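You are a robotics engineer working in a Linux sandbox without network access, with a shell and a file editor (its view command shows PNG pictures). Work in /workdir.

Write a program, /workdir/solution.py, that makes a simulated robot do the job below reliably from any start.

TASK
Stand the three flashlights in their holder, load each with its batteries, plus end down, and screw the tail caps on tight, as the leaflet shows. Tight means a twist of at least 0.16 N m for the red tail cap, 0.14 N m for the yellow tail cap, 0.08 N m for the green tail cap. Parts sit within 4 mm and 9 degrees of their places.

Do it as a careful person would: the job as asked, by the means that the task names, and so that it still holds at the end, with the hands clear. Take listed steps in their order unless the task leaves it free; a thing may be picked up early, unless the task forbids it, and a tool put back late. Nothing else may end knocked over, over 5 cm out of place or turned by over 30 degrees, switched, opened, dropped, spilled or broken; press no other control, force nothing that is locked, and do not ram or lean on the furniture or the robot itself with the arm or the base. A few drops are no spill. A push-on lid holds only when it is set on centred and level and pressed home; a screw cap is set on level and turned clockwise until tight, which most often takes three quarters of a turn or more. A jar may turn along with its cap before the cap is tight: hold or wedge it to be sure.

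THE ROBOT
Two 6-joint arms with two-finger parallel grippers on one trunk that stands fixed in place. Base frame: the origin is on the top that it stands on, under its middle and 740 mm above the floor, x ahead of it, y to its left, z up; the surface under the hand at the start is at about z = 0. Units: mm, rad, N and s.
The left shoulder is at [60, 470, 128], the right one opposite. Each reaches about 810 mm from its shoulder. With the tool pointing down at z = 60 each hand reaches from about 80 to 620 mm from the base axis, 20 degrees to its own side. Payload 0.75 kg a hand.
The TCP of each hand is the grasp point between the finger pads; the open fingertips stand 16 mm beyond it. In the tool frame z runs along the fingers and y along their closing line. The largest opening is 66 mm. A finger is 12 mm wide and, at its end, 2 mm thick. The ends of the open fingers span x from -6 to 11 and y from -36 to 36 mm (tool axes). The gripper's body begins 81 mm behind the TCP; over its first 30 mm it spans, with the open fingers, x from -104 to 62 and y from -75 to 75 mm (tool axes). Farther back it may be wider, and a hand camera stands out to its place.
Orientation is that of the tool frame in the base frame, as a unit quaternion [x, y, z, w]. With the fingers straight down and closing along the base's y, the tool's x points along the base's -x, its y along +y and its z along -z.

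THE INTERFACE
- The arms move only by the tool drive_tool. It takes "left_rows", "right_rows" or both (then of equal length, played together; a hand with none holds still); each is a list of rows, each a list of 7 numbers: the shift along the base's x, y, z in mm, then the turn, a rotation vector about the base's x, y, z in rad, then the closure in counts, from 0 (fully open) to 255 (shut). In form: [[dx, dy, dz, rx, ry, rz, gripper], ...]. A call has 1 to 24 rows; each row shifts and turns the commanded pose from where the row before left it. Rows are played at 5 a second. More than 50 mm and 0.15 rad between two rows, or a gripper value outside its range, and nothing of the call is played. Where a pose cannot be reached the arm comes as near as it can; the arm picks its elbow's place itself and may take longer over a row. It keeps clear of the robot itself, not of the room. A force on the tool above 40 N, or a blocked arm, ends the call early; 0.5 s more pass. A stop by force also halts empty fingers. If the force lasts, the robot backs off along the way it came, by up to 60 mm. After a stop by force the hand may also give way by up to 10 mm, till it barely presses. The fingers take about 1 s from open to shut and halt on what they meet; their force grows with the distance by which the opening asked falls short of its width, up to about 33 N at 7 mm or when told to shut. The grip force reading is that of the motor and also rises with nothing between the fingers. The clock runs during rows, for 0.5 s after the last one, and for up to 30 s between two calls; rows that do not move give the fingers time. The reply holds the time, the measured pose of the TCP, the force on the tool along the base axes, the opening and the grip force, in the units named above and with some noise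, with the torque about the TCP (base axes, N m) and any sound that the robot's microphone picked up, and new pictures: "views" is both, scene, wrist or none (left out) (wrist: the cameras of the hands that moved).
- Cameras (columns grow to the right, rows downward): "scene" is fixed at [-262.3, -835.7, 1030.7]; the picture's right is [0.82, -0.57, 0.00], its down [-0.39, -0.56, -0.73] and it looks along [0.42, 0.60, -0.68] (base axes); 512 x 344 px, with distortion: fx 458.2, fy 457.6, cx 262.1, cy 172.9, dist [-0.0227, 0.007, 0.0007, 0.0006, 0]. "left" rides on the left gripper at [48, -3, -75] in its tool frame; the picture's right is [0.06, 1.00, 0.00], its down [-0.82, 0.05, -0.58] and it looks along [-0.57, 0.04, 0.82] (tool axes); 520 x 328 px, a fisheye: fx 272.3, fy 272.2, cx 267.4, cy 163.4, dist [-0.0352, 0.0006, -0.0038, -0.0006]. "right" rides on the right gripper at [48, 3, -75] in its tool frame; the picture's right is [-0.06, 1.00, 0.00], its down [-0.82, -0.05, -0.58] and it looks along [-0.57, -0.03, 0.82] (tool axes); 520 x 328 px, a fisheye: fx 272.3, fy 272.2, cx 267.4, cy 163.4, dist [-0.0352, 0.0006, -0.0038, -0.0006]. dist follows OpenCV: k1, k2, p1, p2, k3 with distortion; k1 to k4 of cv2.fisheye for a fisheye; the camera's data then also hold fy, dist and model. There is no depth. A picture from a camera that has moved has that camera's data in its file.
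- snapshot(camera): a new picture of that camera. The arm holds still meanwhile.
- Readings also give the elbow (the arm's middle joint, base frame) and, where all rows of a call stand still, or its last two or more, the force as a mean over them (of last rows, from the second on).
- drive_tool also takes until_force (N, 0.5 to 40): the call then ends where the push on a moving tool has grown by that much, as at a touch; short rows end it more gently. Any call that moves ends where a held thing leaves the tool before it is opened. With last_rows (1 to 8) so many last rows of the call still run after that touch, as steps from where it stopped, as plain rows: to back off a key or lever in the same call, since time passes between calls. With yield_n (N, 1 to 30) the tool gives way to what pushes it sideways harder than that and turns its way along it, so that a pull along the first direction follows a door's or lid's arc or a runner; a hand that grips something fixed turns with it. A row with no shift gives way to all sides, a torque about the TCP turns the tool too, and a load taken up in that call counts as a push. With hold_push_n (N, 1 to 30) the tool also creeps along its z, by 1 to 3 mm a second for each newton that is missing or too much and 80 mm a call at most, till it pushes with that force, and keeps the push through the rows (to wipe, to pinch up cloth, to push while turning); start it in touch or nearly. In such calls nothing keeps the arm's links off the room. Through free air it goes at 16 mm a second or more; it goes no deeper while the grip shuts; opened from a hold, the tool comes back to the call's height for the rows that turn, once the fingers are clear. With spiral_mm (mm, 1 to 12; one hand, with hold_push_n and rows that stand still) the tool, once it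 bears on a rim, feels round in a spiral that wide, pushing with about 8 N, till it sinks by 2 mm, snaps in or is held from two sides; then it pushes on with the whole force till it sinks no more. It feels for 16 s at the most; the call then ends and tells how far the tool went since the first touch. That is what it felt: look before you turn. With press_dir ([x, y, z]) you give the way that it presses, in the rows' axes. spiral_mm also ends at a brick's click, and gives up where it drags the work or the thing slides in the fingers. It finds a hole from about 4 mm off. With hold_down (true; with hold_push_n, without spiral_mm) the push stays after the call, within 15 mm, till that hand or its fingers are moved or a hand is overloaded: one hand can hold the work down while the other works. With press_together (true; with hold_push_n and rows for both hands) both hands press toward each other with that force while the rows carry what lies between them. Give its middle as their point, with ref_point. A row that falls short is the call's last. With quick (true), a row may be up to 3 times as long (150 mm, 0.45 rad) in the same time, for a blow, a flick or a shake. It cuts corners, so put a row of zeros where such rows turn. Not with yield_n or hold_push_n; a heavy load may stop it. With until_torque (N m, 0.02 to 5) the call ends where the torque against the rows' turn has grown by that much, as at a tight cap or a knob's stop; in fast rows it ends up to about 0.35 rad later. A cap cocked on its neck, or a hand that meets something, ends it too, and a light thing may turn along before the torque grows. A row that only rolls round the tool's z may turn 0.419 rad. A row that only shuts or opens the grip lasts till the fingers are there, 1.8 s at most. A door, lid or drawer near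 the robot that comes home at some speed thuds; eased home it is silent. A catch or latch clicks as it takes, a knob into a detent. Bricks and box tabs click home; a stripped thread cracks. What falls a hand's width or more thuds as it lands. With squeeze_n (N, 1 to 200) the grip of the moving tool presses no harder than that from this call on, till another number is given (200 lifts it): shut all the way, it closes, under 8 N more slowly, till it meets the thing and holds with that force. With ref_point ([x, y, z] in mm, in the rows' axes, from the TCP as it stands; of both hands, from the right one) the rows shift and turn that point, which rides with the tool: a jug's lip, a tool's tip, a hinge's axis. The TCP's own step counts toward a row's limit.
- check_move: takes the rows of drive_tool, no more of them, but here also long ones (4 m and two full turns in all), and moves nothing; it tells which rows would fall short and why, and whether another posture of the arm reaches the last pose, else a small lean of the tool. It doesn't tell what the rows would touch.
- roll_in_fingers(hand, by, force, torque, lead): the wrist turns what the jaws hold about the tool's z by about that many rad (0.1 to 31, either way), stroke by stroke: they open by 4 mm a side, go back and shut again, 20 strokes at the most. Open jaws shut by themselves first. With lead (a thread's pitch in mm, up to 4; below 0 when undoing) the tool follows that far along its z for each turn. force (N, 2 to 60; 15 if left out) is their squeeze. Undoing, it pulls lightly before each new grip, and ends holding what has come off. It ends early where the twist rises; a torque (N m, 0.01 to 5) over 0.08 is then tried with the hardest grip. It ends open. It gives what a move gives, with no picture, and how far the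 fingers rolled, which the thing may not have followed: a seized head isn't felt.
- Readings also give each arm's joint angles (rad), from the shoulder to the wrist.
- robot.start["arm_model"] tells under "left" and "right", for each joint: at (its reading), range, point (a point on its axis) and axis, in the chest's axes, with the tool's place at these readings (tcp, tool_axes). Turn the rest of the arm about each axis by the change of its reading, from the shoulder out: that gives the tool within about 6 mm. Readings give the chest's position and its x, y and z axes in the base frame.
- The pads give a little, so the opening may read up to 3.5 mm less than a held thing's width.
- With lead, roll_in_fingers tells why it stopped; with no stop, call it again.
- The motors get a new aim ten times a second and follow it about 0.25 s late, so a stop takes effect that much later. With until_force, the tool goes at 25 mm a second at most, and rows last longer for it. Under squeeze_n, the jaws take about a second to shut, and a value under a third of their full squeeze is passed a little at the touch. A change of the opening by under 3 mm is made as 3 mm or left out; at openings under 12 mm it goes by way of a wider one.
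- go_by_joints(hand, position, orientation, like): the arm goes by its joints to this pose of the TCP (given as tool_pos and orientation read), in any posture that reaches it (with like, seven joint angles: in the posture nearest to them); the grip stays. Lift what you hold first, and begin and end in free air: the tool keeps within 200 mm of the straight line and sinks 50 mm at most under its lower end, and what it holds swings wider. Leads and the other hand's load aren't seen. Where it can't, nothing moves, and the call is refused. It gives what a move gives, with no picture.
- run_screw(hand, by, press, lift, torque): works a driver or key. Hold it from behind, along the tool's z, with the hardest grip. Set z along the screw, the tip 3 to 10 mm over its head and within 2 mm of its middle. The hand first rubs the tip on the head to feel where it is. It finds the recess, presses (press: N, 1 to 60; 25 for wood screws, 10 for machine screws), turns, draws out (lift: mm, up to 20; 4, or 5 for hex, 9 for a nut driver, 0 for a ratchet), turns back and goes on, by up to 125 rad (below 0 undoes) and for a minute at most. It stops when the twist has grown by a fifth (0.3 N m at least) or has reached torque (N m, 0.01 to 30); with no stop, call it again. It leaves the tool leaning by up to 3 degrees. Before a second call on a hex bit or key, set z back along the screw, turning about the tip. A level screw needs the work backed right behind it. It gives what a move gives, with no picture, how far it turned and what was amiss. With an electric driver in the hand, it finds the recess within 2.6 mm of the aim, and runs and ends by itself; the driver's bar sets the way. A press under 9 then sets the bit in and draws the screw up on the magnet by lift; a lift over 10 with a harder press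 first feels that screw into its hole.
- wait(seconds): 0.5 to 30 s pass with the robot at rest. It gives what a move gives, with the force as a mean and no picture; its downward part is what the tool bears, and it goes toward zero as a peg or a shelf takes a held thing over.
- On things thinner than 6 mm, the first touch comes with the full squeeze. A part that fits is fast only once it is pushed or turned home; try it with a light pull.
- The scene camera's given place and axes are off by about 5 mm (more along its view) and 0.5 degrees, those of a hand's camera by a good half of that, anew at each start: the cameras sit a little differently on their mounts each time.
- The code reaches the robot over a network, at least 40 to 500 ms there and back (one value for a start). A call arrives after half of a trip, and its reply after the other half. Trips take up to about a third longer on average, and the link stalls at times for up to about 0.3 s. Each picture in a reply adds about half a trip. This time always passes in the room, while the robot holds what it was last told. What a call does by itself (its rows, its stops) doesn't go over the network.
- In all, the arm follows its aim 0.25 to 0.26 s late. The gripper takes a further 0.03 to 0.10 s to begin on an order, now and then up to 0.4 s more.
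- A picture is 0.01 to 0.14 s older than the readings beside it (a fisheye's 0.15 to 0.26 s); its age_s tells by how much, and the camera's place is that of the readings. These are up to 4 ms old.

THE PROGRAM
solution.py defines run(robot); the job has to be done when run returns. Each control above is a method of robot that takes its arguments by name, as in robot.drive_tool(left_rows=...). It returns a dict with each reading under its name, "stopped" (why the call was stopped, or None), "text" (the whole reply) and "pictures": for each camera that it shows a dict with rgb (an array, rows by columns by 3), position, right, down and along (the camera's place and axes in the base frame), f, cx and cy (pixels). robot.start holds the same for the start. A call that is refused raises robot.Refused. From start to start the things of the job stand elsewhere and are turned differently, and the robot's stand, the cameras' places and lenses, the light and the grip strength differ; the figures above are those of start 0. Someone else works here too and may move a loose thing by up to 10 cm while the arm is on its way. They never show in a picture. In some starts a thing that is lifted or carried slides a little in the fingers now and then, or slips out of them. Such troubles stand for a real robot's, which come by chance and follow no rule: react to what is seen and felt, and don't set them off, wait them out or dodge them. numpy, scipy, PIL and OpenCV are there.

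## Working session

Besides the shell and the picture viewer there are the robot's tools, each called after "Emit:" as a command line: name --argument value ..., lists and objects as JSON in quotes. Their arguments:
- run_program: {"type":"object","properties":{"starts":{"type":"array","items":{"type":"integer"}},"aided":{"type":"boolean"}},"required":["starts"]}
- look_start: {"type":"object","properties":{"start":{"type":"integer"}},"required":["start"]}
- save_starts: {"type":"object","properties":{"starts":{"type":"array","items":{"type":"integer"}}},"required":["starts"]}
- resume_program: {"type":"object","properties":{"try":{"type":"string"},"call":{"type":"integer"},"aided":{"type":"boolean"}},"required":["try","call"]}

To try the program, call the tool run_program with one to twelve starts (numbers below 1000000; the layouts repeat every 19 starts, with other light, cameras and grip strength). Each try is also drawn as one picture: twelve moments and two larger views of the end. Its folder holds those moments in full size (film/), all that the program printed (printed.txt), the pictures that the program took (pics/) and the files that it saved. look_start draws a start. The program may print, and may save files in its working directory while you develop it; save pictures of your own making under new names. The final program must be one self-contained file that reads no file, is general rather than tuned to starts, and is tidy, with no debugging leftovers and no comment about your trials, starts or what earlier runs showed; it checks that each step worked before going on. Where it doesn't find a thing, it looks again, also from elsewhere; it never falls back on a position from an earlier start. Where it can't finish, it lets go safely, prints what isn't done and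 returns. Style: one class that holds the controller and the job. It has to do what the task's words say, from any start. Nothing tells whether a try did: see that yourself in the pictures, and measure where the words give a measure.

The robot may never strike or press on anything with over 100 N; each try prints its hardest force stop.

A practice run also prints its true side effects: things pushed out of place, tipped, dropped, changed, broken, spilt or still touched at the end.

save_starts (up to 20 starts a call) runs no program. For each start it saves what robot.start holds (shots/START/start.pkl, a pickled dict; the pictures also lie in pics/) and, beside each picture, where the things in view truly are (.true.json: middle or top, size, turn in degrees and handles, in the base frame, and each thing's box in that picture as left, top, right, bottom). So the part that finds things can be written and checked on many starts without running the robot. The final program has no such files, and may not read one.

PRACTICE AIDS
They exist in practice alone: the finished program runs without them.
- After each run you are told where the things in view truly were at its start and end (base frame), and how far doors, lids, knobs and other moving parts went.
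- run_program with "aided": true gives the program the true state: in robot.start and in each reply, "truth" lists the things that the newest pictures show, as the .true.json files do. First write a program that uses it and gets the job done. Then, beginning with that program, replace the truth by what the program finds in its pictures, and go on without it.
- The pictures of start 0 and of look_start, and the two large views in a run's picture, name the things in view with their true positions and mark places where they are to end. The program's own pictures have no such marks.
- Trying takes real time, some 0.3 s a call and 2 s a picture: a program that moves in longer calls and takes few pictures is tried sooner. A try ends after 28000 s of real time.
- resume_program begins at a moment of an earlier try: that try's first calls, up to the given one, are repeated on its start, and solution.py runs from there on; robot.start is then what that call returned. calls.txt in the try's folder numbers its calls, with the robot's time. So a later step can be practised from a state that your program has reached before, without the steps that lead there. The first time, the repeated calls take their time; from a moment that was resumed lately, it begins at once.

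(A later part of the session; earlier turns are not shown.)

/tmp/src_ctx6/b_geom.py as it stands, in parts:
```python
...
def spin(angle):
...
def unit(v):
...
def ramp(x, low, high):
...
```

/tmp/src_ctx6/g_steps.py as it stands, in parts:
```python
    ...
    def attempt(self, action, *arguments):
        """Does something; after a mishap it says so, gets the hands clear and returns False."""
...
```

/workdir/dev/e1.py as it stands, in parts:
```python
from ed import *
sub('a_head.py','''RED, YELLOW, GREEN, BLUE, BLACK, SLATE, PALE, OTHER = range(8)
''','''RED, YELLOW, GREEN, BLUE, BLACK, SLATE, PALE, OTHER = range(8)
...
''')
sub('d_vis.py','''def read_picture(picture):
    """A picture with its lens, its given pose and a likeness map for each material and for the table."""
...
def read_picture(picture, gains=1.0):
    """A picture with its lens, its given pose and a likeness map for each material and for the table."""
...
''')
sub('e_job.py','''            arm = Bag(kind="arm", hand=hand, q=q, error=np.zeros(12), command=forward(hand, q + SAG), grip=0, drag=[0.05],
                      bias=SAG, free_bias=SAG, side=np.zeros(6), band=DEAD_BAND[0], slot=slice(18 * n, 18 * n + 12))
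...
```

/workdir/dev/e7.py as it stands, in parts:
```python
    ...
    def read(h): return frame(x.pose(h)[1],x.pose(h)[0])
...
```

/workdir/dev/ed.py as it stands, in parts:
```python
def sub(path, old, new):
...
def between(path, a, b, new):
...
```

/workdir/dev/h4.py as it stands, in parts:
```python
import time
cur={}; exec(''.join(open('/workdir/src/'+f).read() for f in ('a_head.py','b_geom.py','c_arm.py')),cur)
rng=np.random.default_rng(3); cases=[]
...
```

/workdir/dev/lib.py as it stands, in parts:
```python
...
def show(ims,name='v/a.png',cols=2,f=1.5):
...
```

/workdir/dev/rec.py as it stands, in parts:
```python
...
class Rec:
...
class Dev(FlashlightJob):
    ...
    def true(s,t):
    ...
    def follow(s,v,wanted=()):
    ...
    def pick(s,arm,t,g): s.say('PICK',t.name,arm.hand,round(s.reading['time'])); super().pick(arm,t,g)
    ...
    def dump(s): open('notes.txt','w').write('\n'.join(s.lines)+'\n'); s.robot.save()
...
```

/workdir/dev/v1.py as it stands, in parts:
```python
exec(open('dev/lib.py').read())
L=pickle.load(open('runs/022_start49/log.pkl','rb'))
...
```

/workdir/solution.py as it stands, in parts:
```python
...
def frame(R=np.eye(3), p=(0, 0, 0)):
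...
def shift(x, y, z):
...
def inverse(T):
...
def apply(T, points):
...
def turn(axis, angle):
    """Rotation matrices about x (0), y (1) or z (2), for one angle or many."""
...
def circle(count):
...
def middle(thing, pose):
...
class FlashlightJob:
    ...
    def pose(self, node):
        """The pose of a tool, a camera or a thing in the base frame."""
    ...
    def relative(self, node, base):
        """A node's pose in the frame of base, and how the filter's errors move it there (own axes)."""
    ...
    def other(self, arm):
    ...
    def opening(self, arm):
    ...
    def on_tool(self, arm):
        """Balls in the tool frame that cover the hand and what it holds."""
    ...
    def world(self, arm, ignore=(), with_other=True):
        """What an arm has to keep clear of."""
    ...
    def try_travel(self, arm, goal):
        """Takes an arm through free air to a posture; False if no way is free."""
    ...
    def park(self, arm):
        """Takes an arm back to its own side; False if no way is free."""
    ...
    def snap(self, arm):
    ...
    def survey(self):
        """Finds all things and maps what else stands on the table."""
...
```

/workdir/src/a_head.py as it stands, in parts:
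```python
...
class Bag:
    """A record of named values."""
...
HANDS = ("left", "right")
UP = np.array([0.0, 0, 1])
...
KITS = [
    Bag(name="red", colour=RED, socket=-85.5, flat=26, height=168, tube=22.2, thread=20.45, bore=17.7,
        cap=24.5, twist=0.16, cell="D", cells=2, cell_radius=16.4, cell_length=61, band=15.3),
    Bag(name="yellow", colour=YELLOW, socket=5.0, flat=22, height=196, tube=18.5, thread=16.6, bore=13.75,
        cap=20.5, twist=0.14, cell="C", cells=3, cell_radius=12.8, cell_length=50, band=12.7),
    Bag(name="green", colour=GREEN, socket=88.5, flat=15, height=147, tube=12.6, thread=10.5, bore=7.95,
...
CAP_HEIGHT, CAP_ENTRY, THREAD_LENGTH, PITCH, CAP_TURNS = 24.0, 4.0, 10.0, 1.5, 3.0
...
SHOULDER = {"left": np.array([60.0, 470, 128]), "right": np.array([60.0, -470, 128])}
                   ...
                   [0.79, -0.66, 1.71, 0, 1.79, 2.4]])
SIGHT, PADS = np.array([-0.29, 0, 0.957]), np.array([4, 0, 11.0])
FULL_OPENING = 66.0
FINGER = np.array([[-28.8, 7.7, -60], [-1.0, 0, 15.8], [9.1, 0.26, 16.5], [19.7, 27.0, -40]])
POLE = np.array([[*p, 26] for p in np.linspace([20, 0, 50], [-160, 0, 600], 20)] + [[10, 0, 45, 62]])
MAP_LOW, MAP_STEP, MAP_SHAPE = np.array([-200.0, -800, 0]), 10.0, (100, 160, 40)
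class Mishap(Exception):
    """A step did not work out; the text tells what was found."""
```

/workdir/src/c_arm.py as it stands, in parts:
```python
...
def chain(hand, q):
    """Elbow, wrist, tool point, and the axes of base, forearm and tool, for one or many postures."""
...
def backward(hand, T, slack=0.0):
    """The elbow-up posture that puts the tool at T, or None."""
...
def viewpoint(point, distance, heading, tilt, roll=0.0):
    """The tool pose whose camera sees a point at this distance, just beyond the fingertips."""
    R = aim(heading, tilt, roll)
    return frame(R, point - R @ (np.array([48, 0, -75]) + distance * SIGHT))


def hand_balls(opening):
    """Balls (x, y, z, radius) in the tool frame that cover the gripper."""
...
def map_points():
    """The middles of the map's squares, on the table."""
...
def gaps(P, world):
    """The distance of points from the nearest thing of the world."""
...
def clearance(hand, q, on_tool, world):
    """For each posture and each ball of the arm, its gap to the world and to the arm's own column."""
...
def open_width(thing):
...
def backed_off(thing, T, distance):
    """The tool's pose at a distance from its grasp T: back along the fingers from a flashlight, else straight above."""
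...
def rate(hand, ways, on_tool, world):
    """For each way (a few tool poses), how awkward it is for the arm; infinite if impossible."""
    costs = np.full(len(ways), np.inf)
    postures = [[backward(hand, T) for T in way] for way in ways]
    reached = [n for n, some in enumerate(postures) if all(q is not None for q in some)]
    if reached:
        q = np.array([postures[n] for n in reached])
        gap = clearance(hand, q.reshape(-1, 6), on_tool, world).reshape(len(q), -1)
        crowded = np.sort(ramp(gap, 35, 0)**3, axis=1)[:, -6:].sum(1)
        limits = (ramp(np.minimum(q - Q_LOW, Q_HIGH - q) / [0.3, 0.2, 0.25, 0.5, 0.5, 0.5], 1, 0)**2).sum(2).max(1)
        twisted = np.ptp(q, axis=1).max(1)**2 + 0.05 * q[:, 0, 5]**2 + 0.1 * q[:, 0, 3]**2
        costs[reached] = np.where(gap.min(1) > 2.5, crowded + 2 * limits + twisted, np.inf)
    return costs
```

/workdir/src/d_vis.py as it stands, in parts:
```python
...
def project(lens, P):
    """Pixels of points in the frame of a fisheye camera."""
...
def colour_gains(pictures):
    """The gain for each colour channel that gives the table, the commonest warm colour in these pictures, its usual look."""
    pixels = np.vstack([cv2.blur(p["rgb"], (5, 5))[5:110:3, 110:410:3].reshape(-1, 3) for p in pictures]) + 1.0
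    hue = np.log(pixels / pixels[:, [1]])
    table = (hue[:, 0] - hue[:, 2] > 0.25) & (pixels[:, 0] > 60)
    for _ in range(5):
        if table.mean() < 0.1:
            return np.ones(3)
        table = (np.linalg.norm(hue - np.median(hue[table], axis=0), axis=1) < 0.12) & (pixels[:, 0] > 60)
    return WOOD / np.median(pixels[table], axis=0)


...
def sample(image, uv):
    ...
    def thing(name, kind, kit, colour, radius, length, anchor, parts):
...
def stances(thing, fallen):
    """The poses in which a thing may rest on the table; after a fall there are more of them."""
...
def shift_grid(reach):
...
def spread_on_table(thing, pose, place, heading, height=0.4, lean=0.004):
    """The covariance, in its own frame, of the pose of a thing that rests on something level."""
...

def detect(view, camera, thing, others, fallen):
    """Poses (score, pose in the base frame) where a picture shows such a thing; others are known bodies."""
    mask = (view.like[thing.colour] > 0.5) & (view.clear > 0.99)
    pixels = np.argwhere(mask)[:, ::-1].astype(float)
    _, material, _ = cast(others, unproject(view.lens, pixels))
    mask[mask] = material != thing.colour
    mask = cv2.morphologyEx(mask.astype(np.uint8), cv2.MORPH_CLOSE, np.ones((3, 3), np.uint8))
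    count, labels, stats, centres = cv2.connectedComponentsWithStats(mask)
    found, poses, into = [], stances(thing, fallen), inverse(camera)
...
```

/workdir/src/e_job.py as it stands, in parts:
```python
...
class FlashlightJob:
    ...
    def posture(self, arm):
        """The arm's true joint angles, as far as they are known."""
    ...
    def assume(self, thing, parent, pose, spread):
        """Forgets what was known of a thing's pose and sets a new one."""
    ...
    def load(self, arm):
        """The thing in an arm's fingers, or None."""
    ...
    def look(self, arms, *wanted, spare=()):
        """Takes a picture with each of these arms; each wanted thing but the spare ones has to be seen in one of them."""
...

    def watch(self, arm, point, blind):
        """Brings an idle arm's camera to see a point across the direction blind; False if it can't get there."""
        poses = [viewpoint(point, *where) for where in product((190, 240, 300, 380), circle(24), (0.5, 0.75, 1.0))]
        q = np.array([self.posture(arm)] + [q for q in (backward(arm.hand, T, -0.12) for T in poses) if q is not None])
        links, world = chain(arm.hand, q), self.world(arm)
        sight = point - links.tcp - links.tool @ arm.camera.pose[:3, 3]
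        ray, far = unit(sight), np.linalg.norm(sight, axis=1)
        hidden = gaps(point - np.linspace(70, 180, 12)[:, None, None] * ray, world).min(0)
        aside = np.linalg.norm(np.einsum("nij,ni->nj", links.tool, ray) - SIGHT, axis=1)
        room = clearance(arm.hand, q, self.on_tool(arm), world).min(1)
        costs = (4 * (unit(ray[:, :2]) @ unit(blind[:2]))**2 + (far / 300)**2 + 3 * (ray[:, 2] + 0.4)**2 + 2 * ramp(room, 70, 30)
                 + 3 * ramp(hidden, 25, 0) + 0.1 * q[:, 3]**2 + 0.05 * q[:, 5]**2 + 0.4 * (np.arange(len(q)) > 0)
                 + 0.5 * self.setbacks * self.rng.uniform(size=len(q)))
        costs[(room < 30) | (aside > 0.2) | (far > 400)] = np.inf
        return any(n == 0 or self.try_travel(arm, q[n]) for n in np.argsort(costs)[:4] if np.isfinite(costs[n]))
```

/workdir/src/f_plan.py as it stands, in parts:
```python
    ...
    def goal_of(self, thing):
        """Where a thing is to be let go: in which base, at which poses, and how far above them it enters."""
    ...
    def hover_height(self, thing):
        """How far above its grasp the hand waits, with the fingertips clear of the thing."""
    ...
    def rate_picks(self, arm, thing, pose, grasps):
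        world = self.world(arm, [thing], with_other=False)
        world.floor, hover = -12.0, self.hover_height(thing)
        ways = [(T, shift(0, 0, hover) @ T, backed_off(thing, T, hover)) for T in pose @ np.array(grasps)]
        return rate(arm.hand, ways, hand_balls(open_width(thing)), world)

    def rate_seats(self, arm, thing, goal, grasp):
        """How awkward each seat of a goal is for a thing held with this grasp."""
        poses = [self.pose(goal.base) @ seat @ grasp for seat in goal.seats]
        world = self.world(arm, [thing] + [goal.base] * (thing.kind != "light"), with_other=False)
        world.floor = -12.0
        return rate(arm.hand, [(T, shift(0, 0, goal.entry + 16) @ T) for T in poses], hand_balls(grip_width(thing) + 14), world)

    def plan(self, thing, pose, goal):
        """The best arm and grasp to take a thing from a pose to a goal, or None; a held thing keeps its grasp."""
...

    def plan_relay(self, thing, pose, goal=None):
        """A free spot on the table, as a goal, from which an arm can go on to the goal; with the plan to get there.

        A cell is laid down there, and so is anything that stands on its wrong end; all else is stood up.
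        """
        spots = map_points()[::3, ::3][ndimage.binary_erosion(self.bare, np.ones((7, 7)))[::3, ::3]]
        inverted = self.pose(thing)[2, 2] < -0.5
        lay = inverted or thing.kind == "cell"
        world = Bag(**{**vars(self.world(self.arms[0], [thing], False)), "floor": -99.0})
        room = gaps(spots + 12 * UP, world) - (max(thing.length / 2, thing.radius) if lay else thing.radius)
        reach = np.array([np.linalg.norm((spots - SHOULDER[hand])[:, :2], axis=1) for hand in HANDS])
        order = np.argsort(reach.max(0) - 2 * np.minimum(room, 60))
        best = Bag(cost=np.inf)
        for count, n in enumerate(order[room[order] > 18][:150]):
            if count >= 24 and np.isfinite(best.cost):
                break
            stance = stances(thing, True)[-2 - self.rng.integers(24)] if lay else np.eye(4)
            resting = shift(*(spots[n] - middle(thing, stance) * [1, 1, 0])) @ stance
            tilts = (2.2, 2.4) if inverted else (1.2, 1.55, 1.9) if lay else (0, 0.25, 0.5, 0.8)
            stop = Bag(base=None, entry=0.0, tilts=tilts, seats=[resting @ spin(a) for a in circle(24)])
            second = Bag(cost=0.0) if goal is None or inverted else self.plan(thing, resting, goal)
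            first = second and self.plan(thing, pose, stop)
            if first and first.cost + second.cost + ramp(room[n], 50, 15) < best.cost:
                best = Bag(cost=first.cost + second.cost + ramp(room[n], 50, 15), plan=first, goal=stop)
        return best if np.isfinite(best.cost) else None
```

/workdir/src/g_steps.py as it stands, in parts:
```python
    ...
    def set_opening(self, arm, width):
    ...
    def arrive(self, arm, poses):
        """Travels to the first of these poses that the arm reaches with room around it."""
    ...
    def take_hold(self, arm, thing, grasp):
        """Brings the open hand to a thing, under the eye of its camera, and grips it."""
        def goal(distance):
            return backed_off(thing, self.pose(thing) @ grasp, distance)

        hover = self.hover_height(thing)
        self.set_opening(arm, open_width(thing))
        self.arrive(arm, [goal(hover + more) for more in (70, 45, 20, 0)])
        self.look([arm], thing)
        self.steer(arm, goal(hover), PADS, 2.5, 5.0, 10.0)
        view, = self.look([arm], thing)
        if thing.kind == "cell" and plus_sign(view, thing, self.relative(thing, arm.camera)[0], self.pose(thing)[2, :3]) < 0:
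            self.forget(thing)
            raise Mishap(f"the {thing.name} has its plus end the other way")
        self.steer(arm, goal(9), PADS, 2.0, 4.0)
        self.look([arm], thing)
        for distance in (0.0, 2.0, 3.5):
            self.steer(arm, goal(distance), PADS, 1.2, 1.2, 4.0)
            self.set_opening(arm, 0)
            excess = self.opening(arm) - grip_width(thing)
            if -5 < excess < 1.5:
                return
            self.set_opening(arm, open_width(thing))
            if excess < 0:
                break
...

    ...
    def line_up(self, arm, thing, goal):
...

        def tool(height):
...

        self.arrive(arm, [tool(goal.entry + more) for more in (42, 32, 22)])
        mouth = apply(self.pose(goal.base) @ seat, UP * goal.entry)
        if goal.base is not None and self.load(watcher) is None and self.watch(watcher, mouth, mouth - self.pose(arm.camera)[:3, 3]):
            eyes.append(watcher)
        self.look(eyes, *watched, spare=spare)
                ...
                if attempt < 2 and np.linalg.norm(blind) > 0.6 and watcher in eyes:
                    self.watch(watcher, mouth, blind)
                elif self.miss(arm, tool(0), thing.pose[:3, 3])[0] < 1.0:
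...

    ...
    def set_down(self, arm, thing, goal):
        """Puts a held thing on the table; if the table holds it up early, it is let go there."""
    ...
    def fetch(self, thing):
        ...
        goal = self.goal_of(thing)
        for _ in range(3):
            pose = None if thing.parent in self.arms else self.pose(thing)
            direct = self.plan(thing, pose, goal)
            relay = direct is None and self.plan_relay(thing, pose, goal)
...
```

```bash
cd /workdir/dev && cat > e2.py <<'E'
from ed import *
sub('a_head.py','''SIGHT, PADS = np.array([-0.29, 0, 0.957]), np.array([4, 0, 11.0])''','''EYE, SIGHT, PADS = np.array([48, 0, -75.0]), np.array([-0.29, 0, 0.957]), np.array([4, 0, 11.0])''')
sub('c_arm.py','''    return frame(R, point - R @ (np.array([48, 0, -75]) + distance * SIGHT))
''','''    return frame(R, point - R @ (EYE + distance * SIGHT))


def in_view(tool, point):
    """Whether the camera of a hand at this pose has a point in its picture."""
    x, y, z = apply(inverse(tool), point) - EYE
    return -1.8 * z < x < -0.05 * z and abs(y) < z
''')
sub('c_arm.py','''    costs = np.full(len(ways), np.inf)
    postures = [[backward(hand, T) for T in way] for way in ways]
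    reached = [n for n, some in enumerate(postures) if all(q is not None for q in some)]
''','''    costs, body, heights = np.full(len(ways), np.inf), on_tool[on_tool[:, 2] < -50], np.array(ways)[..., 2, :]
    above_table = (heights[..., :3] @ body[:, :3].T + heights[..., 3:] > body[:, 3]).all((1, 2))
    postures = [[backward(hand, T) for T in way] if fine else [None] for way, fine in zip(ways, above_table)]
    reached = [n for n, some in enumerate(postures) if all(q is not None for q in some)]
''')
sub('c_arm.py','''        gap = clearance(hand, q.reshape(-1, 6), on_tool, world).reshape(len(q), -1)
''','''        gap = clearance(hand, q.reshape(-1, 6), on_tool, Bag(**{**vars(world), "floor": -12.0})).reshape(len(q), -1)
''')
sub('f_plan.py','''        world = self.world(arm, [thing], with_other=False)
        world.floor, hover = -12.0, self.hover_height(thing)
        ways = [(T, shift(0, 0, hover) @ T, backed_off(thing, T, hover)) for T in pose @ np.array(grasps)]
        return rate(arm.hand, ways, hand_balls(open_width(thing)), world)
''','''        """How awkward each of these grasps is for a thing at this pose; the camera has to see it on the way there."""
        hover = self.hover_height(thing)
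        ways = [(T, shift(0, 0, hover) @ T, backed_off(thing, T, hover)) for T in pose @ np.array(grasps)]
        costs = rate(arm.hand, ways, hand_balls(open_width(thing)), self.world(arm, [thing], with_other=False))
        return np.where([in_view(way[2], middle(thing, pose)) for way in ways], costs, np.inf)
''')
sub('f_plan.py','''        world.floor = -12.0
        return rate(arm.hand, [(T, shift(0, 0, goal.entry + 16) @ T)''','''        return rate(arm.hand, [(T, shift(0, 0, goal.entry + 20) @ T)''')
sub('g_steps.py','''[tool(goal.entry + more) for more in (42, 32, 22)]''','''[tool(goal.entry + more) for more in (42, 32, 20)]''')
sub('g_steps.py','''        self.arrive(arm, [goal(hover + more) for more in (70, 45, 20, 0)])
''','''        self.arrive(arm, [goal(hover + more) for more in (70, 45, 20, 0)
                          if not more or in_view(goal(hover + more), middle(thing, self.pose(thing)))])
''')
E
python e2.py; cat > x8.py <<'E'
def run(robot):
    j=Dev(Rec(robot)); shots=[]
    def views(cap,tag):
        p=middle(cap,j.pose(cap)); n=0
        for hd,ti,far in zip(circle(8),(0.1,0.5,0.3,0.6,0.1,0.5,0.3,0.6),(160,220,300,180,380,170,240,160)):
            for arm in sorted(j.arms,key=lambda a:np.linalg.norm(SHOULDER[a.hand]-p)):
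                q=next((q for q in (backward(arm.hand,viewpoint(p,far,hd+d,ti)) for d in (0,0.3,-0.3)) if q is not None and clearance(arm.hand,q,j.on_tool(arm),j.world(arm,with_other=False)).min()>20),None)
                if q is not None:
                    j.park(j.other(arm))
                    if j.try_travel(arm,q):
                        v=j.snap(arm); j.follow(v,[cap]); shots.append((tag,cap.name,v.picture,arm.camera.gains,arm.camera.pose,j.opening(arm),j.relative(cap,arm.camera)[0],j.pose(arm.camera),j.true(cap))); break
    def go(cap):
        views(cap,'up')
        cap.fallen=True; cap.pose=cap.pose@frame(turn(0,np.pi),UP*cap.length)
        for tag in ('lying','inverted'):
            r=j.plan_relay(cap,j.pose(cap),j.goal_of(cap) if tag=='lying' else None)
            j.pick(r.plan.arm,cap,r.plan.grasp); j.set_down(r.plan.arm,cap,r.goal); views(cap,tag)
    try:
        j.survey()
        for t in j.things:
            if t.kind=='light': t.keep=t.pose
        for cap in [t for t in j.things if t.kind=='cap']: j.attempt(go,cap)
    finally:
        pickle.dump(shots,open('caps.pkl','wb')); j.dump()
E
python build.py rec.py x8.py; cd ..; python -c "import ast;ast.parse(open('solution.py').read())"; cat dev/t7.py | head -30
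```

```text
from lib import *
from lay import truth
from sv import tname
class R: pass
LEAF={1:(618,-9,-92),4:None}
def scene(s):
    r=R(); r.start=pickle.load(open(f'shots/{s}/start.pkl','rb')); j=FlashlightJob(r); T=truth(s); used=[]
    for t in j.things:
        g=next((x for x in T if x['name']==tname(t) and not any(x is u for u in used)),None)
        if g is None: continue
        used.append(g); a=np.radians(g['yaw'])
        t.pose=shift(*g['centre'])@(spin(a+np.pi/2)@frame(turn(1,np.pi/2)) if t.kind=='cell' else spin(a))@shift(0,0,-t.length/2)
    pts=map_points(); taken=np.zeros(MAP_SHAPE[:2],bool)
    L=[x for x in T if 'leaflet' in x['name']]
    c,a=(L[0]['centre'],L[0]['yaw']) if L else ({6:(554,-190,0),10:(543,-91,0)}.get(s,(max(x['centre'][0] for x in T if abs(x['centre'][1])<300)+150,-100,0)),-90)
    d=np.abs(apply(inverse(shift(*c)@spin(np.radians(a))),pts)); taken|=(d[...,0]<220)&(d[...,1]<108)
    ymax=max(x['centre'][1] for x in T if 'cell' in x['name'] or 'cap' in x['name'] or x['name'].endswith('flashlight'))
    taken|=(pts[...,1]>max(ymax+130,360))&(pts[...,0]>200); taken|=pts[...,0]<-60; taken|=np.hypot(pts[...,0],pts[...,1])<50
    j.bare=~taken
    for t in j.known():
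        if t.kind=='cell': j.bare&=np.linalg.norm(pts-middle(t,t.pose),axis=-1)>45
    for p in SHOULDER.values(): j.bare&=np.linalg.norm((pts-p)[...,:2],axis=-1)>115
    depth=np.cumsum(taken&(pts[...,0]>400),axis=0)*MAP_STEP; j.field=distance_field(taken*np.clip(50+2.2*depth,95,280))
    for a in j.arms: a.q=PARKED*MIRROR[a.hand]
    return j
if __name__=='__main__':
  for s in map(int,sys.argv[1:]):
    j=scene(s); t0=time.time(); out=[]
    for t in [j.light_of(KITS[k]) for k in (2,0,1)]+[t for t in j.things if t.kind=='cell']+[t for k in (2,0,1) for t in j.things if t.kind=='cap' and t.kit is KITS[k]]:
        if t.pose is None: continue
```

Emit:
run_program --starts '[54,9,19]' --aided true

```text
start 54: the program ran to its end; ended at 738 s after 332 calls; force stops 0; side effects: none; picture: runs/027_start54/film.png
truly, at the start (base frame, mm): flashlight holder middle [188.0, -21.0, 14.0], turned -66.0 degrees; red flashlight middle [154.0, -220.0, 84.0], turned 64.0 degrees; d cell middle [192.0, 260.0, 22.0], turned -108.0 degrees; d cell middle [173.0, 204.0, 22.0], turned -108.0 degrees; yellow flashlight middle [464.0, 184.0, 98.0], turned 64.0 degrees; c cell middle [269.0, -244.0, 18.0], turned -82.0 degrees; c cell middle [276.0, -295.0, 18.0], turned -82.0 degrees; c cell middle [283.0, -346.0, 18.0], turned -82.0 degrees; green flashlight middle [399.0, 296.0, 73.0], turned 75.0 degrees; penlight cell middle [219.0, 345.0, 12.0], turned -108.0 degrees; penlight cell middle [207.0, 307.0, 12.0], turned -108.0 degrees; red tail cap middle [367.0, -98.0, 12.0], turned -147.0 degrees; yellow tail cap middle [428.0, -207.0, 12.0], turned 130.0 degrees; green tail cap middle [347.0, -1.0, 12.0], turned -156.0 degrees; battery rest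 middle [195.0, 269.0, 4.0], turned -108.0 degrees; battery rest middle [276.0, -294.0, 4.0], turned -82.0 degrees
truly, at the end (base frame, mm):

start 9: the program crashed; ended at 425 s after 173 calls; force stops 0; side effects: none; picture: runs/027_start9/film.png
truly, at the start (base frame, mm): flashlight holder middle [202.0, -11.0, 14.0], turned 164.0 degrees; red flashlight middle [406.0, 17.0, 84.0], turned -146.0 degrees; d cell middle [247.0, 217.0, 22.0], turned -82.0 degrees; d cell middle [255.0, 158.0, 22.0], turned -82.0 degrees; yellow flashlight middle [450.0, 301.0, 98.0], turned 56.0 degrees; c cell middle [242.0, -192.0, 18.0], turned -106.0 degrees; c cell middle [227.0, -242.0, 18.0], turned -106.0 degrees; c cell middle [213.0, -292.0, 18.0], turned -106.0 degrees; green flashlight middle [337.0, 270.0, 73.0], turned 157.0 degrees; penlight cell middle [235.0, 305.0, 12.0], turned -82.0 degrees; penlight cell middle [241.0, 265.0, 12.0], turned -82.0 degrees; red tail cap middle [372.0, 176.0, 12.0], turned -89.0 degrees; yellow tail cap middle [431.0, -239.0, 12.0], turned -141.0 degrees; green tail cap middle [328.0, -154.0, 12.0], turned -94.0 degrees; battery rest middle [246.0, 226.0, 4.0], turned -82.0 degrees; battery rest middle [227.0, -241.0, 4.0], turned -106.0 degrees
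truly, at the end (base frame, mm): flashlight holder middle [202.0, -11.0, 14.0], turned 164.0 degrees; red flashlight middle [406.0, 17.0, 84.0], turned -146.0 degrees; d cell middle [247.0, 217.0, 22.0], turned -82.0 degrees; d cell middle [255.0, 158.0, 22.0], turned -83.0 degrees; yellow flashlight middle [450.0, 301.0, 98.0], turned 56.0 degrees; c cell middle [242.0, -192.0, 18.0], turned -106.0 degrees; c cell middle [227.0, -242.0, 18.0], turned -106.0 degrees; c cell middle [213.0, -292.0, 18.0], turned -106.0 degrees; green flashlight middle [337.0, 270.0, 73.0], turned 157.0 degrees; penlight cell middle [235.0, 306.0, 12.0], turned -82.0 degrees; penlight cell middle [240.0, 266.0, 12.0], turned -82.0 degrees; red tail cap middle [98.0, 158.0, 12.0], turned -72.0 degrees; yellow tail cap middle [67.0, -172.0, 21.0], turned 91.0 degrees; green tail cap middle [328.0, -154.0, 12.0], turned -94.0 degrees; battery rest middle [227.0, -241.0, 4.0], turned -106.0 degrees; side plate middle [315.0, 535.0, 50.0], turned 0.0 degrees
Traceback (most recent call last):
  File "solution.py", line 2011, in run
    for cap in [t for t in j.things if t.kind=='cap']: j.attempt(go,cap)
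                                                       ~~~~~~~~~^^^^^^^^
  File "solution.py", line 1846, in attempt
    call(*given)
    ~~~~^^^^^^^^
  File "solution.py", line 2006, in go
    j.pick(r.plan.arm,cap,r.plan.grasp); j.set_down(r.plan.arm,cap,r.goal); views(cap,tag)
           ^^^^^^
AttributeError: 'NoneType' object has no attribute 'plan'

start 19: the program crashed; ended at 213 s after 87 calls; force stops 0; side effects: none; picture: runs/027_start19/film.png
truly, at the start (base frame, mm): flashlight holder middle [309.0, -76.0, 14.0], turned -87.0 degrees; red flashlight middle [181.0, -400.0, 84.0], turned -123.0 degrees; d cell middle [256.0, 227.0, 22.0], turned -116.0 degrees; d cell middle [230.0, 174.0, 22.0], turned -116.0 degrees; yellow flashlight middle [142.0, -18.0, 98.0], turned 9.0 degrees; c cell middle [141.0, -162.0, 18.0], turned -94.0 degrees; c cell middle [138.0, -213.0, 18.0], turned -94.0 degrees; c cell middle [134.0, -265.0, 18.0], turned -94.0 degrees; green flashlight middle [201.0, 92.0, 73.0], turned 47.0 degrees; penlight cell middle [294.0, 307.0, 12.0], turned -116.0 degrees; penlight cell middle [277.0, 271.0, 12.0], turned -116.0 degrees; red tail cap middle [414.0, 241.0, 12.0], turned 117.0 degrees; yellow tail cap middle [320.0, -360.0, 12.0], turned -141.0 degrees; green tail cap middle [461.0, -121.0, 12.0], turned -170.0 degrees; battery rest middle [260.0, 235.0, 4.0], turned -116.0 degrees; flashlight leaflet middle [628.0, -12.0, 133.0], turned -97.0 degrees
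truly, at the end (base frame, mm): flashlight holder middle [309.0, -76.0, 14.0], turned -87.0 degrees; red flashlight middle [181.0, -400.0, 84.0], turned -123.0 degrees; d cell middle [256.0, 227.0, 22.0], turned -116.0 degrees; d cell middle [230.0, 174.0, 22.0], turned -116.0 degrees; yellow flashlight middle [142.0, -18.0, 98.0], turned 9.0 degrees; c cell middle [141.0, -162.0, 18.0], turned -94.0 degrees; c cell middle [138.0, -213.0, 18.0], turned -94.0 degrees; c cell middle [134.0, -265.0, 18.0], turned -94.0 degrees; green flashlight middle [201.0, 92.0, 73.0], turned 47.0 degrees; penlight cell middle [294.0, 307.0, 12.0], turned -116.0 degrees; penlight cell middle [277.0, 271.0, 12.0], turned -116.0 degrees; red tail cap middle [36.0, 166.0, 24.0], turned 120.0 degrees; yellow tail cap middle [320.0, -360.0, 12.0], turned -141.0 degrees; green tail cap middle [461.0, -121.0, 12.0], turned -170.0 degrees; battery rest middle [260.0, 235.0, 4.0], turned -116.0 degrees; side plate middle [315.0, 485.0, 50.0], turned 0.0 degrees
Traceback (most recent call last):
  File "solution.py", line 2011, in run
    for cap in [t for t in j.things if t.kind=='cap']: j.attempt(go,cap)
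                                                       ~~~~~~~~~^^^^^^^^
  File "solution.py", line 1846, in attempt
    call(*given)
    ~~~~^^^^^^^^
  File "solution.py", line 2006, in go
    j.pick(r.plan.arm,cap,r.plan.grasp); j.set_down(r.plan.arm,cap,r.goal); views(cap,tag)
           ^^^^^^
AttributeError: 'NoneType' object has no attribute 'plan'
```

```bash
cd /workdir; cat runs/027_start54/printed.txt | head; cat > dev/v2.py <<'E'
exec(open('dev/lib.py').read())
ims=[]
for run in ('54','9','19'):
    for tag,name,pic,gains,mount,op,T,cam,true in pickle.load(open(f'runs/027_start{run}/caps.pkl','rb')):
        if tag=='up' and run!='54': continue
        v=read_picture(pic,gains); c=apply(T,UP*12); uv=project(v.lens,c); r=38*272/np.linalg.norm(c)
        im=cv2.resize(cv2.getRectSubPix(np.clip(pic['rgb']*gains,0,255).astype(np.uint8),(int(2*r),int(2*r)),tuple(uv.tolist())),(130,130),interpolation=cv2.INTER_CUBIC)
        cv2.putText(im,f"{run}{tag[0]} {true and true['tilt']}",(2,12),0,0.45,(255,255,255),1); ims.append(im)
print(len(ims)); show(ims,cols=12,f=1)
E
python dev/v2.py
```

```text
86
```

View /workdir/v/a.png

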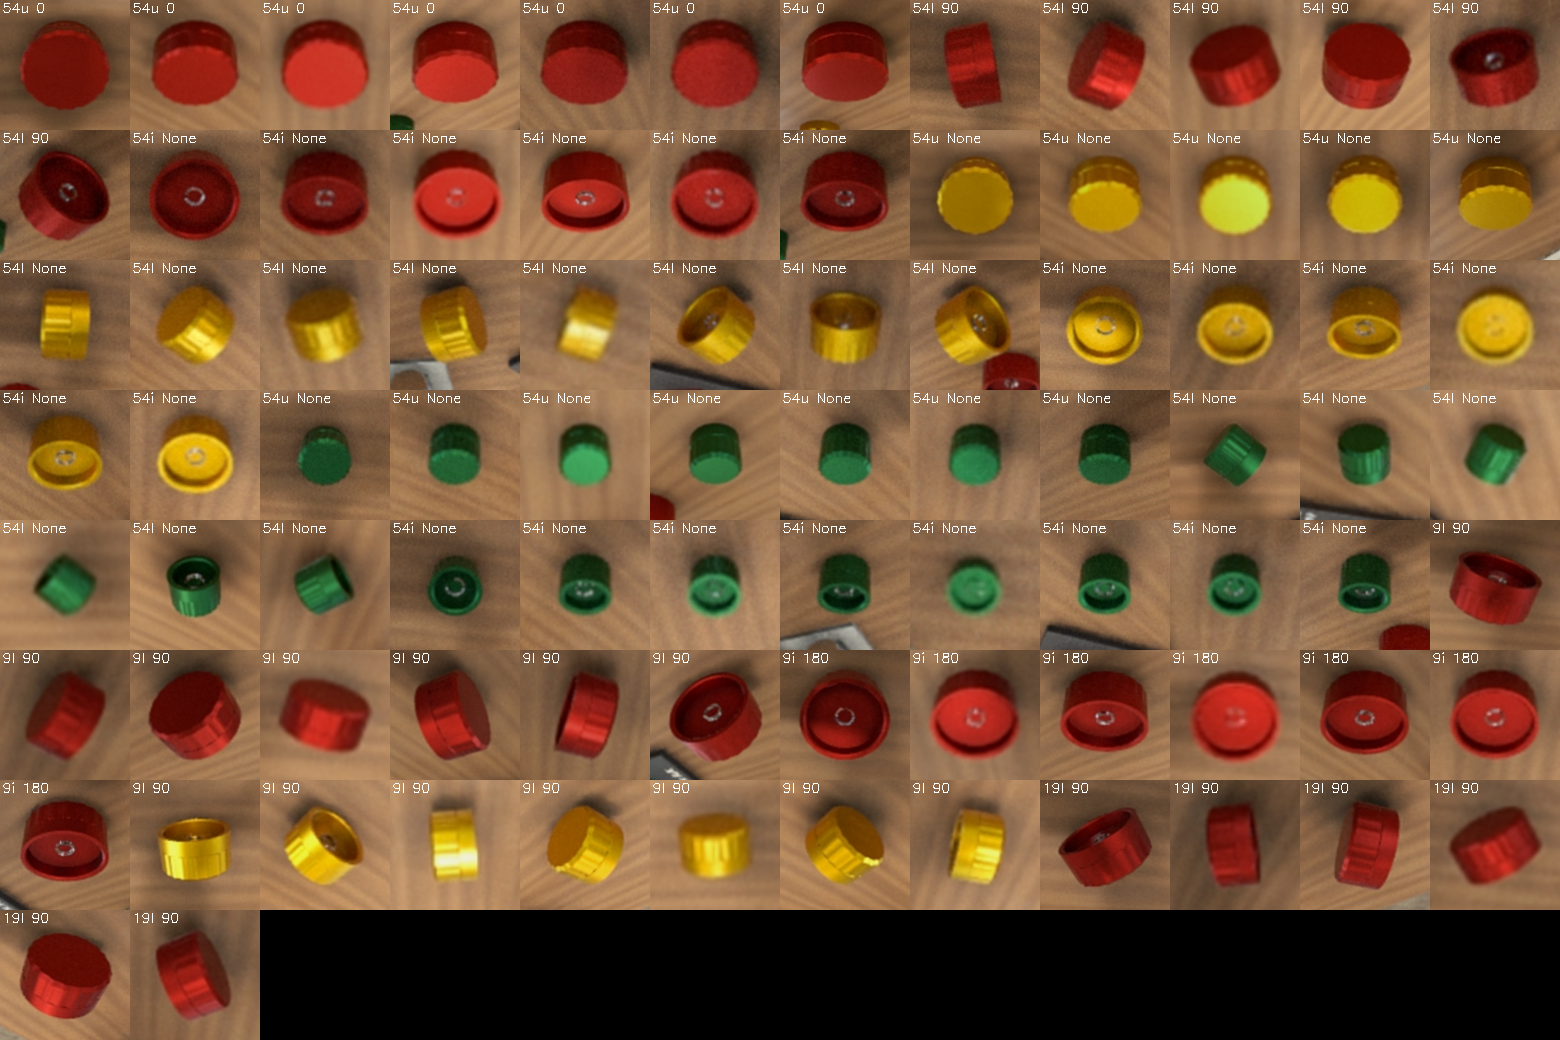

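```bash
cd /workdir; cat > dev/v3.py <<'E'
exec(open('dev/lib.py').read())
out=[]
for run in ('54','9','19'):
    for tag,name,pic,gains,mount,op,T,cam,true in pickle.load(open(f'runs/027_start{run}/caps.pkl','rb')):
        v=read_picture(pic,gains); kit=next(k for k in KITS if k.name in name); eye=inverse(T)[:3,3]-UP*12
        cos=unit(eye)[2]; top=cos>0; is_open=(tag=='up')!=top
        xy=np.array([(x,y) for x in np.linspace(-1,1,21) for y in np.linspace(-1,1,21) if x*x+y*y<=1])
        P=np.column_stack([xy*0.72*kit.cap,np.full(len(xy),24.0*top)])
        c=np.log(sample(v.rgb,project(v.lens,apply(T,P)))+30)
        A=np.column_stack([np.ones(len(xy)),xy]); res=c-A@np.linalg.lstsq(A,c,rcond=None)[0]
        out.append((is_open,abs(cos),np.linalg.norm(eye),res.std(),name[0],run))
for o in (False,True):
    print(o,' '.join(f'{n}{c:.2f}/{d:.0f}:{r:.3f}' for oo,c,d,r,n,run in sorted(out,key=lambda t:t[3]) if oo==o and c>0.4))
E
python dev/v3.py; python - <<'E'
import pickle
L=pickle.load(open('/workdir/runs/027_start54/log.pkl','rb'))
print([(i,len(r.get('truth',[]))) for i,(n,k,r) in enumerate(L) if n=='snapshot'][10:45])
E
grep -c "STOP.*go_by" runs/027_start54/notes.txt
```

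```text
False y0.83/297:0.009 y0.82/298:0.010 r0.83/295:0.011 y0.72/221:0.012 y0.71/225:0.013 r0.64/181:0.013 r0.83/299:0.013 y0.55/183:0.014 y0.93/163:0.014 g0.64/176:0.014 g0.82/292:0.015 r0.83/292:0.015 r0.83/238:0.015 r0.72/220:0.015 r0.71/166:0.015 y0.92/153:0.016 r0.70/219:0.016 y0.63/182:0.018 y0.83/237:0.019 y0.83/247:0.019 r0.64/156:0.019 y0.52/175:0.021 g0.67/166:0.021 r0.70/213:0.021 r0.75/176:0.021 y0.62/165:0.021 y0.64/159:0.022 r0.92/150:0.022 g0.62/163:0.022 r0.68/179:0.023 r0.60/151:0.023 g0.82/241:0.024 r0.55/290:0.024 y0.51/221:0.024 g0.91/154:0.025 r0.93/158:0.026 r0.67/165:0.026 g0.71/223:0.027 r0.82/238:0.028 r0.69/170:0.029 y0.53/301:0.033 g0.70/219:0.048 r0.93/155:0.049 g0.50/302:0.065
True r0.93/380:0.094 y0.56/246:0.116 y0.93/382:0.135 y0.50/226:0.138 g0.92/382:0.141 y0.51/176:0.146 y0.82/299:0.173 r0.82/288:0.175 r0.70/224:0.179 y0.55/163:0.181 r0.82/240:0.182 g0.82/303:0.186 r0.83/238:0.187 r0.83/296:0.189 y0.63/181:0.190 r0.62/161:0.194 r0.71/171:0.196 r0.93/161:0.201 r0.67/164:0.202 r0.92/164:0.207 r0.62/179:0.210 r0.62/156:0.213 y0.70/173:0.219 r0.63/177:0.221 r0.68/159:0.221 y0.82/244:0.223 r0.55/241:0.234 g0.83/244:0.245 y0.91/166:0.260 g0.92/163:0.281 g0.62/160:0.316 g0.69/223:0.319 g0.62/185:0.323 g0.70/173:0.337 g0.71/170:0.347
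[(31, 16), (33, 16), (35, 16), (37, 16), (40, 16), (42, 16), (44, 16), (46, 16), (51, 16), (53, 16), (57, 16), (59, 16), (61, 16), (63, 16), (67, 16), (71, 16), (73, 16), (79, 16), (83, 16), (85, 16), (88, 16), (90, 16), (94, 16), (96, 16), (99, 16), (101, 16), (103, 16), (107, 16), (110, 16), (112, 16), (118, 0), (120, 0), (122, 0), (125, 0), (127, 0)]
2
```

View /workdir/runs/027_start54/film.png

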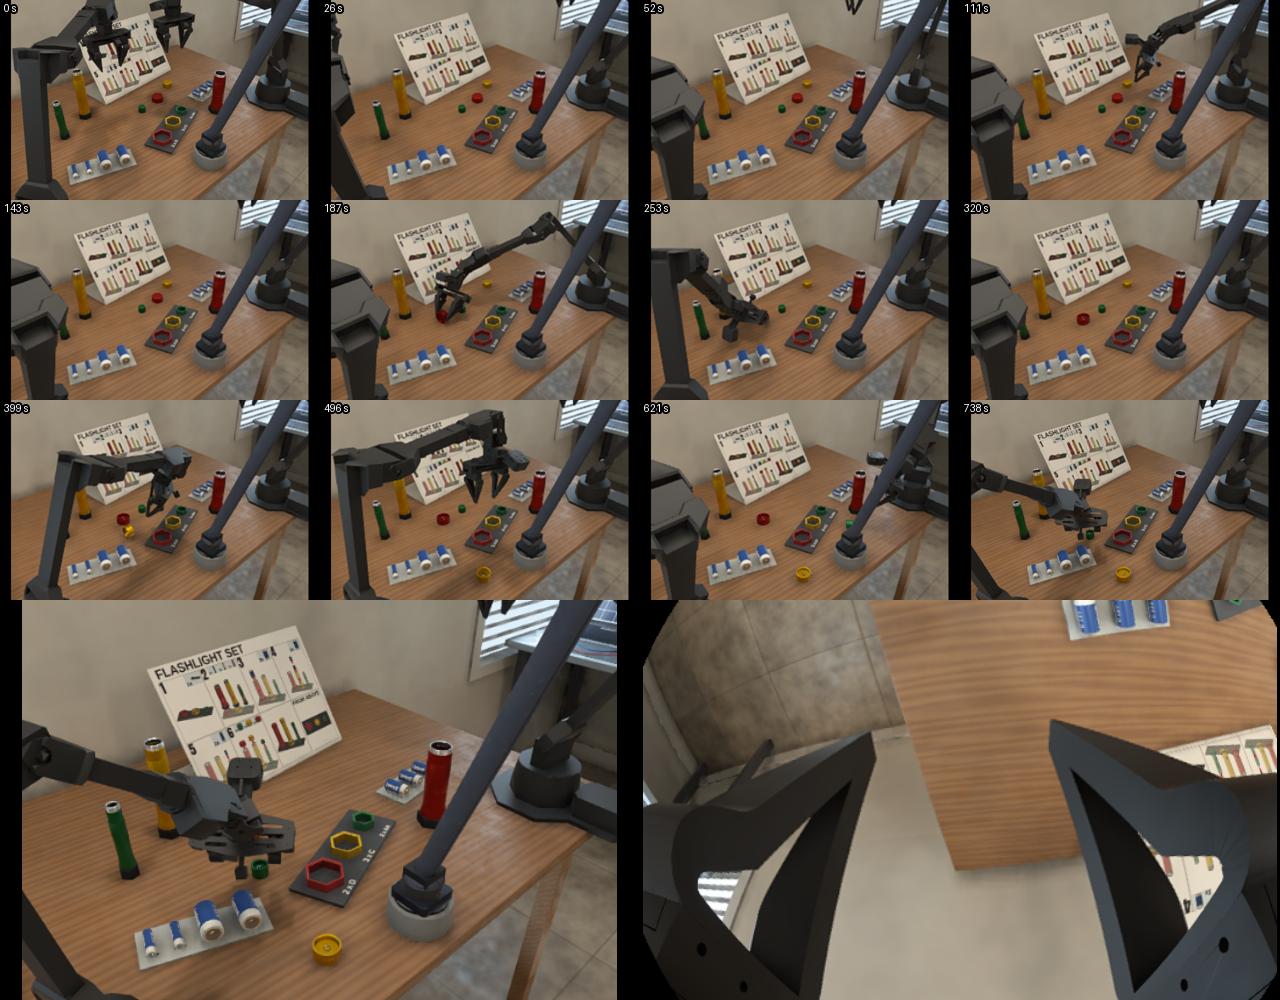

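```bash
cd /workdir/dev && cat > e3.py <<'E'
from ed import *
sub('d_vis.py','''def detect(view, camera''','''def is_reversed(view, cap, T):
    """Whether a cap shows the camera its other end than expected: the closed end is plain, the open one holds a spring."""
    top = inverse(T)[2, 3] > CAP_HEIGHT / 2
    grid = shift_grid(20) / 20
    disc = np.column_stack([grid, np.ones(len(grid))])[np.hypot(*grid.T) <= 1]
    points = disc * [0.72 * cap.radius, 0.72 * cap.radius, top * CAP_HEIGHT]
    shade = np.log(sample(view.rgb, project(view.lens, apply(T, points))) + 30)
    return ((shade - disc @ np.linalg.lstsq(disc, shade, rcond=None)[0]).std() > 0.09) == top


def detect(view, camera''')
between('e_job.py','''    def watch(self, arm, point, blind):''',None,'''    def watch(self, arm, point, dislike):
        """Brings an idle arm's camera to see a point; dislike rates the directions of view. False if it can't get there."""
        poses = [viewpoint(point, *where) for where in product((190, 240, 300, 380), circle(24), (0.2, 0.5, 0.75, 1.0))]
        q = np.array([self.posture(arm)] + [q for q in (backward(arm.hand, T, -0.12) for T in poses) if q is not None])
        links, world = chain(arm.hand, q), self.world(arm)
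        sight = point - links.tcp - links.tool @ arm.camera.pose[:3, 3]
        ray, far = unit(sight), np.linalg.norm(sight, axis=1)
        hidden = gaps(point - np.linspace(70, 180, 12)[:, None, None] * ray, world).min(0)
        aside = np.linalg.norm(np.einsum("nij,ni->nj", links.tool, ray) - SIGHT, axis=1)
        room = clearance(arm.hand, q, self.on_tool(arm), world).min(1)
        costs = (dislike(ray) + (far / 300)**2 + 2 * ramp(room, 70, 30) + 3 * ramp(hidden, 25, 0) + 0.1 * q[:, 3]**2
                 + 0.05 * q[:, 5]**2 + 0.4 * (np.arange(len(q)) > 0) + 0.5 * self.setbacks * self.rng.uniform(size=len(q)))
        costs[(room < 30) | (aside > 0.2) | (far > 400)] = np.inf
        return any(n == 0 or self.try_travel(arm, q[n]) for n in np.argsort(costs)[:4] if np.isfinite(costs[n]))

    def watch_across(self, arm, point, blind):
        """Brings an idle arm's camera to see a point from the side, across the direction blind."""
        return self.watch(arm, point, lambda ray: 4 * (unit(ray[:, :2]) @ unit(blind[:2]))**2 + 3 * (ray[:, 2] + 0.4)**2)

    def check_ends(self, cap):
        """Looks at one end of a fallen cap from near by, since its outline doesn't tell which end is the open one."""
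        axis, point = self.pose(cap)[:3, 2], middle(cap, self.pose(cap))
        for arm in sorted(self.arms, key=lambda arm: np.linalg.norm(SHOULDER[arm.hand] - point)):
            if self.load(arm) is None and self.watch(arm, point, lambda ray: -8 * np.minimum(np.abs(ray @ axis), 0.8)):
                self.set_opening(arm, FULL_OPENING)
                view, = self.look([arm], cap)
                T = self.relative(cap, arm.camera)[0]
                if abs(unit(middle(cap, T)) @ T[:3, 2]) > 0.45:
                    if is_reversed(view, cap, T):
                        pose = cap.pose @ frame(turn(0, np.pi), UP * cap.length)
                        self.assume(cap, None, pose, spread_on_table(cap, pose, 3, 0.05, 2, 0.01))
                    return
        raise Mishap(f"no end of the {cap.name} could be looked at")
''')
sub('g_steps.py','''        if goal.base is not None and self.load(watcher) is None and self.watch(watcher, mouth, mouth - self.pose(arm.camera)[:3, 3]):
''','''        blind = mouth - self.pose(arm.camera)[:3, 3]
        if goal.base is not None and self.load(watcher) is None and self.watch_across(watcher, mouth, blind):
''')
sub('g_steps.py','''                    self.watch(watcher, mouth, blind)''','''                    self.watch_across(watcher, mouth, blind)''')
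sub('g_steps.py','''        for _ in range(3):
            pose = None if thing.parent in self.arms else self.pose(thing)
''','''        for _ in range(5):
            if thing.kind == "cap" and thing.fallen and thing.parent is None:
                self.check_ends(thing)
            pose = None if thing.parent in self.arms else self.pose(thing)
''')
between('f_plan.py','''    def plan_relay(''',None,'''    def stop_at(self, thing, spot, tilts, lay):
        """A spot on the table as a goal, with the thing standing there or lying in some direction."""
        stance = stances(thing, True)[-2 - self.rng.integers(24)] if lay else np.eye(4)
        resting = shift(*(spot - middle(thing, stance) * [1, 1, 0])) @ stance
        return Bag(base=None, entry=0.0, tilts=tilts, seats=[resting @ spin(a) for a in circle(24)])

    def plan_relay(self, thing, pose, goal=None):
        """A free spot on the table, as a goal, from which an arm can go on to the goal; with the plan to get there.

        A cell is laid down there. Anything else is stood up or, if it rests too badly for that, laid down to be stood up next.
        """
        spots = map_points()[::3, ::3][ndimage.binary_erosion(self.bare, np.ones((7, 7)))[::3, ::3]]
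        world = Bag(**{**vars(self.world(self.arms[0], [thing], False)), "floor": -99.0})
        reach = np.array([np.linalg.norm((spots - SHOULDER[hand])[:, :2], axis=1) for hand in HANDS])
        upright, best = self.pose(thing)[2, 2], Bag(cost=np.inf)
        for lay in [True] if thing.kind == "cell" or upright < -0.5 else [False] if upright > 0.5 else [False, True]:
            room = gaps(spots + 12 * UP, world) - (max(thing.length / 2, thing.radius) if lay else thing.radius)
            order = np.argsort(reach.max(0) - 2 * np.minimum(room, 60))
            for count, n in enumerate(order[room[order] > 18][:150]):
                if count >= 24 and np.isfinite(best.cost):
                    break
                stop = self.stop_at(thing, spots[n], TILTS_TO_FLIP if upright < -0.5 else TILTS_TO_LAY if lay else TILTS_TO_STAND, lay)
                onward = self.stop_at(thing, spots[n], TILTS_TO_STAND, False) if lay and thing.kind != "cell" else goal
                first = self.plan(thing, pose, stop)
                second = first and (Bag(cost=0.0) if goal is None else self.plan(thing, stop.seats[0], onward))
                if second and first.cost + second.cost + ramp(room[n], 50, 15) < best.cost:
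                    best = Bag(cost=first.cost + second.cost + ramp(room[n], 50, 15), plan=first, goal=stop)
            if np.isfinite(best.cost):
                return best
        return None
''')
sub('a_head.py','''FULL_OPENING = 66.0
''','''FULL_OPENING = 66.0
TILTS_TO_STAND, TILTS_TO_LAY, TILTS_TO_FLIP = (0, 0.25, 0.5, 0.8, 1.0), (1.2, 1.55, 1.9), (2.2, 2.4)
''')
E
python e3.py; sed -n 30,60p t7.py; cat t9.py | head -40
```

```text
        if t.pose is None: continue
        g=j.goal_of(t); p=j.plan(t,t.pose,g); txt=(t.name[0]+t.kind[0] if t.kind!='cell' else t.kit.cell)+':'
        if p is None:
            r=j.plan_relay(t,t.pose,g)
            if r: txt+=f'[{r.plan.arm.hand[0]} {r.plan.cost:.1f}]'; t.pose=r.goal.seats[0]; p=j.plan(t,t.pose,g)
        txt+=f'{p.arm.hand[0]}{p.cost:.1f}' if p else 'NONE'
        out.append(txt); t.parent,t.pose=g.base,g.seats[0]@shift(0,0,-40*(t.kind=='cell'))
    print(s,' '.join(out),round(time.time()-t0),flush=True)
from t7 import *
for s in map(int,sys.argv[1:]):
    j=scene(s)
    for t in j.things:
        if t.kind=='light': g=j.goal_of(t); t.parent,t.pose=g.base,g.seats[0]
        if t.kind=='cell': t.pose=None
    t=[t for t in j.things if t.kind=='cap'][1]; g=j.goal_of(t)
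    print(s,t.pose[:3,3],j.pose(g.base)[:3,3])
    for arm in j.arms:
        gr=[spin(a)@grasp_pose(t,0) for a in circle(24)]
        print(arm.hand,j.rate_picks(arm,t,t.pose,gr).min(),j.rate_seats(arm,t,g,gr[0]).min())
        T=j.pose(g.base)@g.seats[0]@gr[0]
        print([backward(arm.hand,shift(0,0,z)@T,0.3) for z in (0,20)])
        w=j.world(arm,[t],False); w.floor=-12
        for G in gr[::3]:
            q=backward(arm.hand,t.pose@G,0.3)
            if q is not None: c=clearance(arm.hand,q,hand_balls(65),w)[0]; print('   ',q,c.min(),c.argmin())
```

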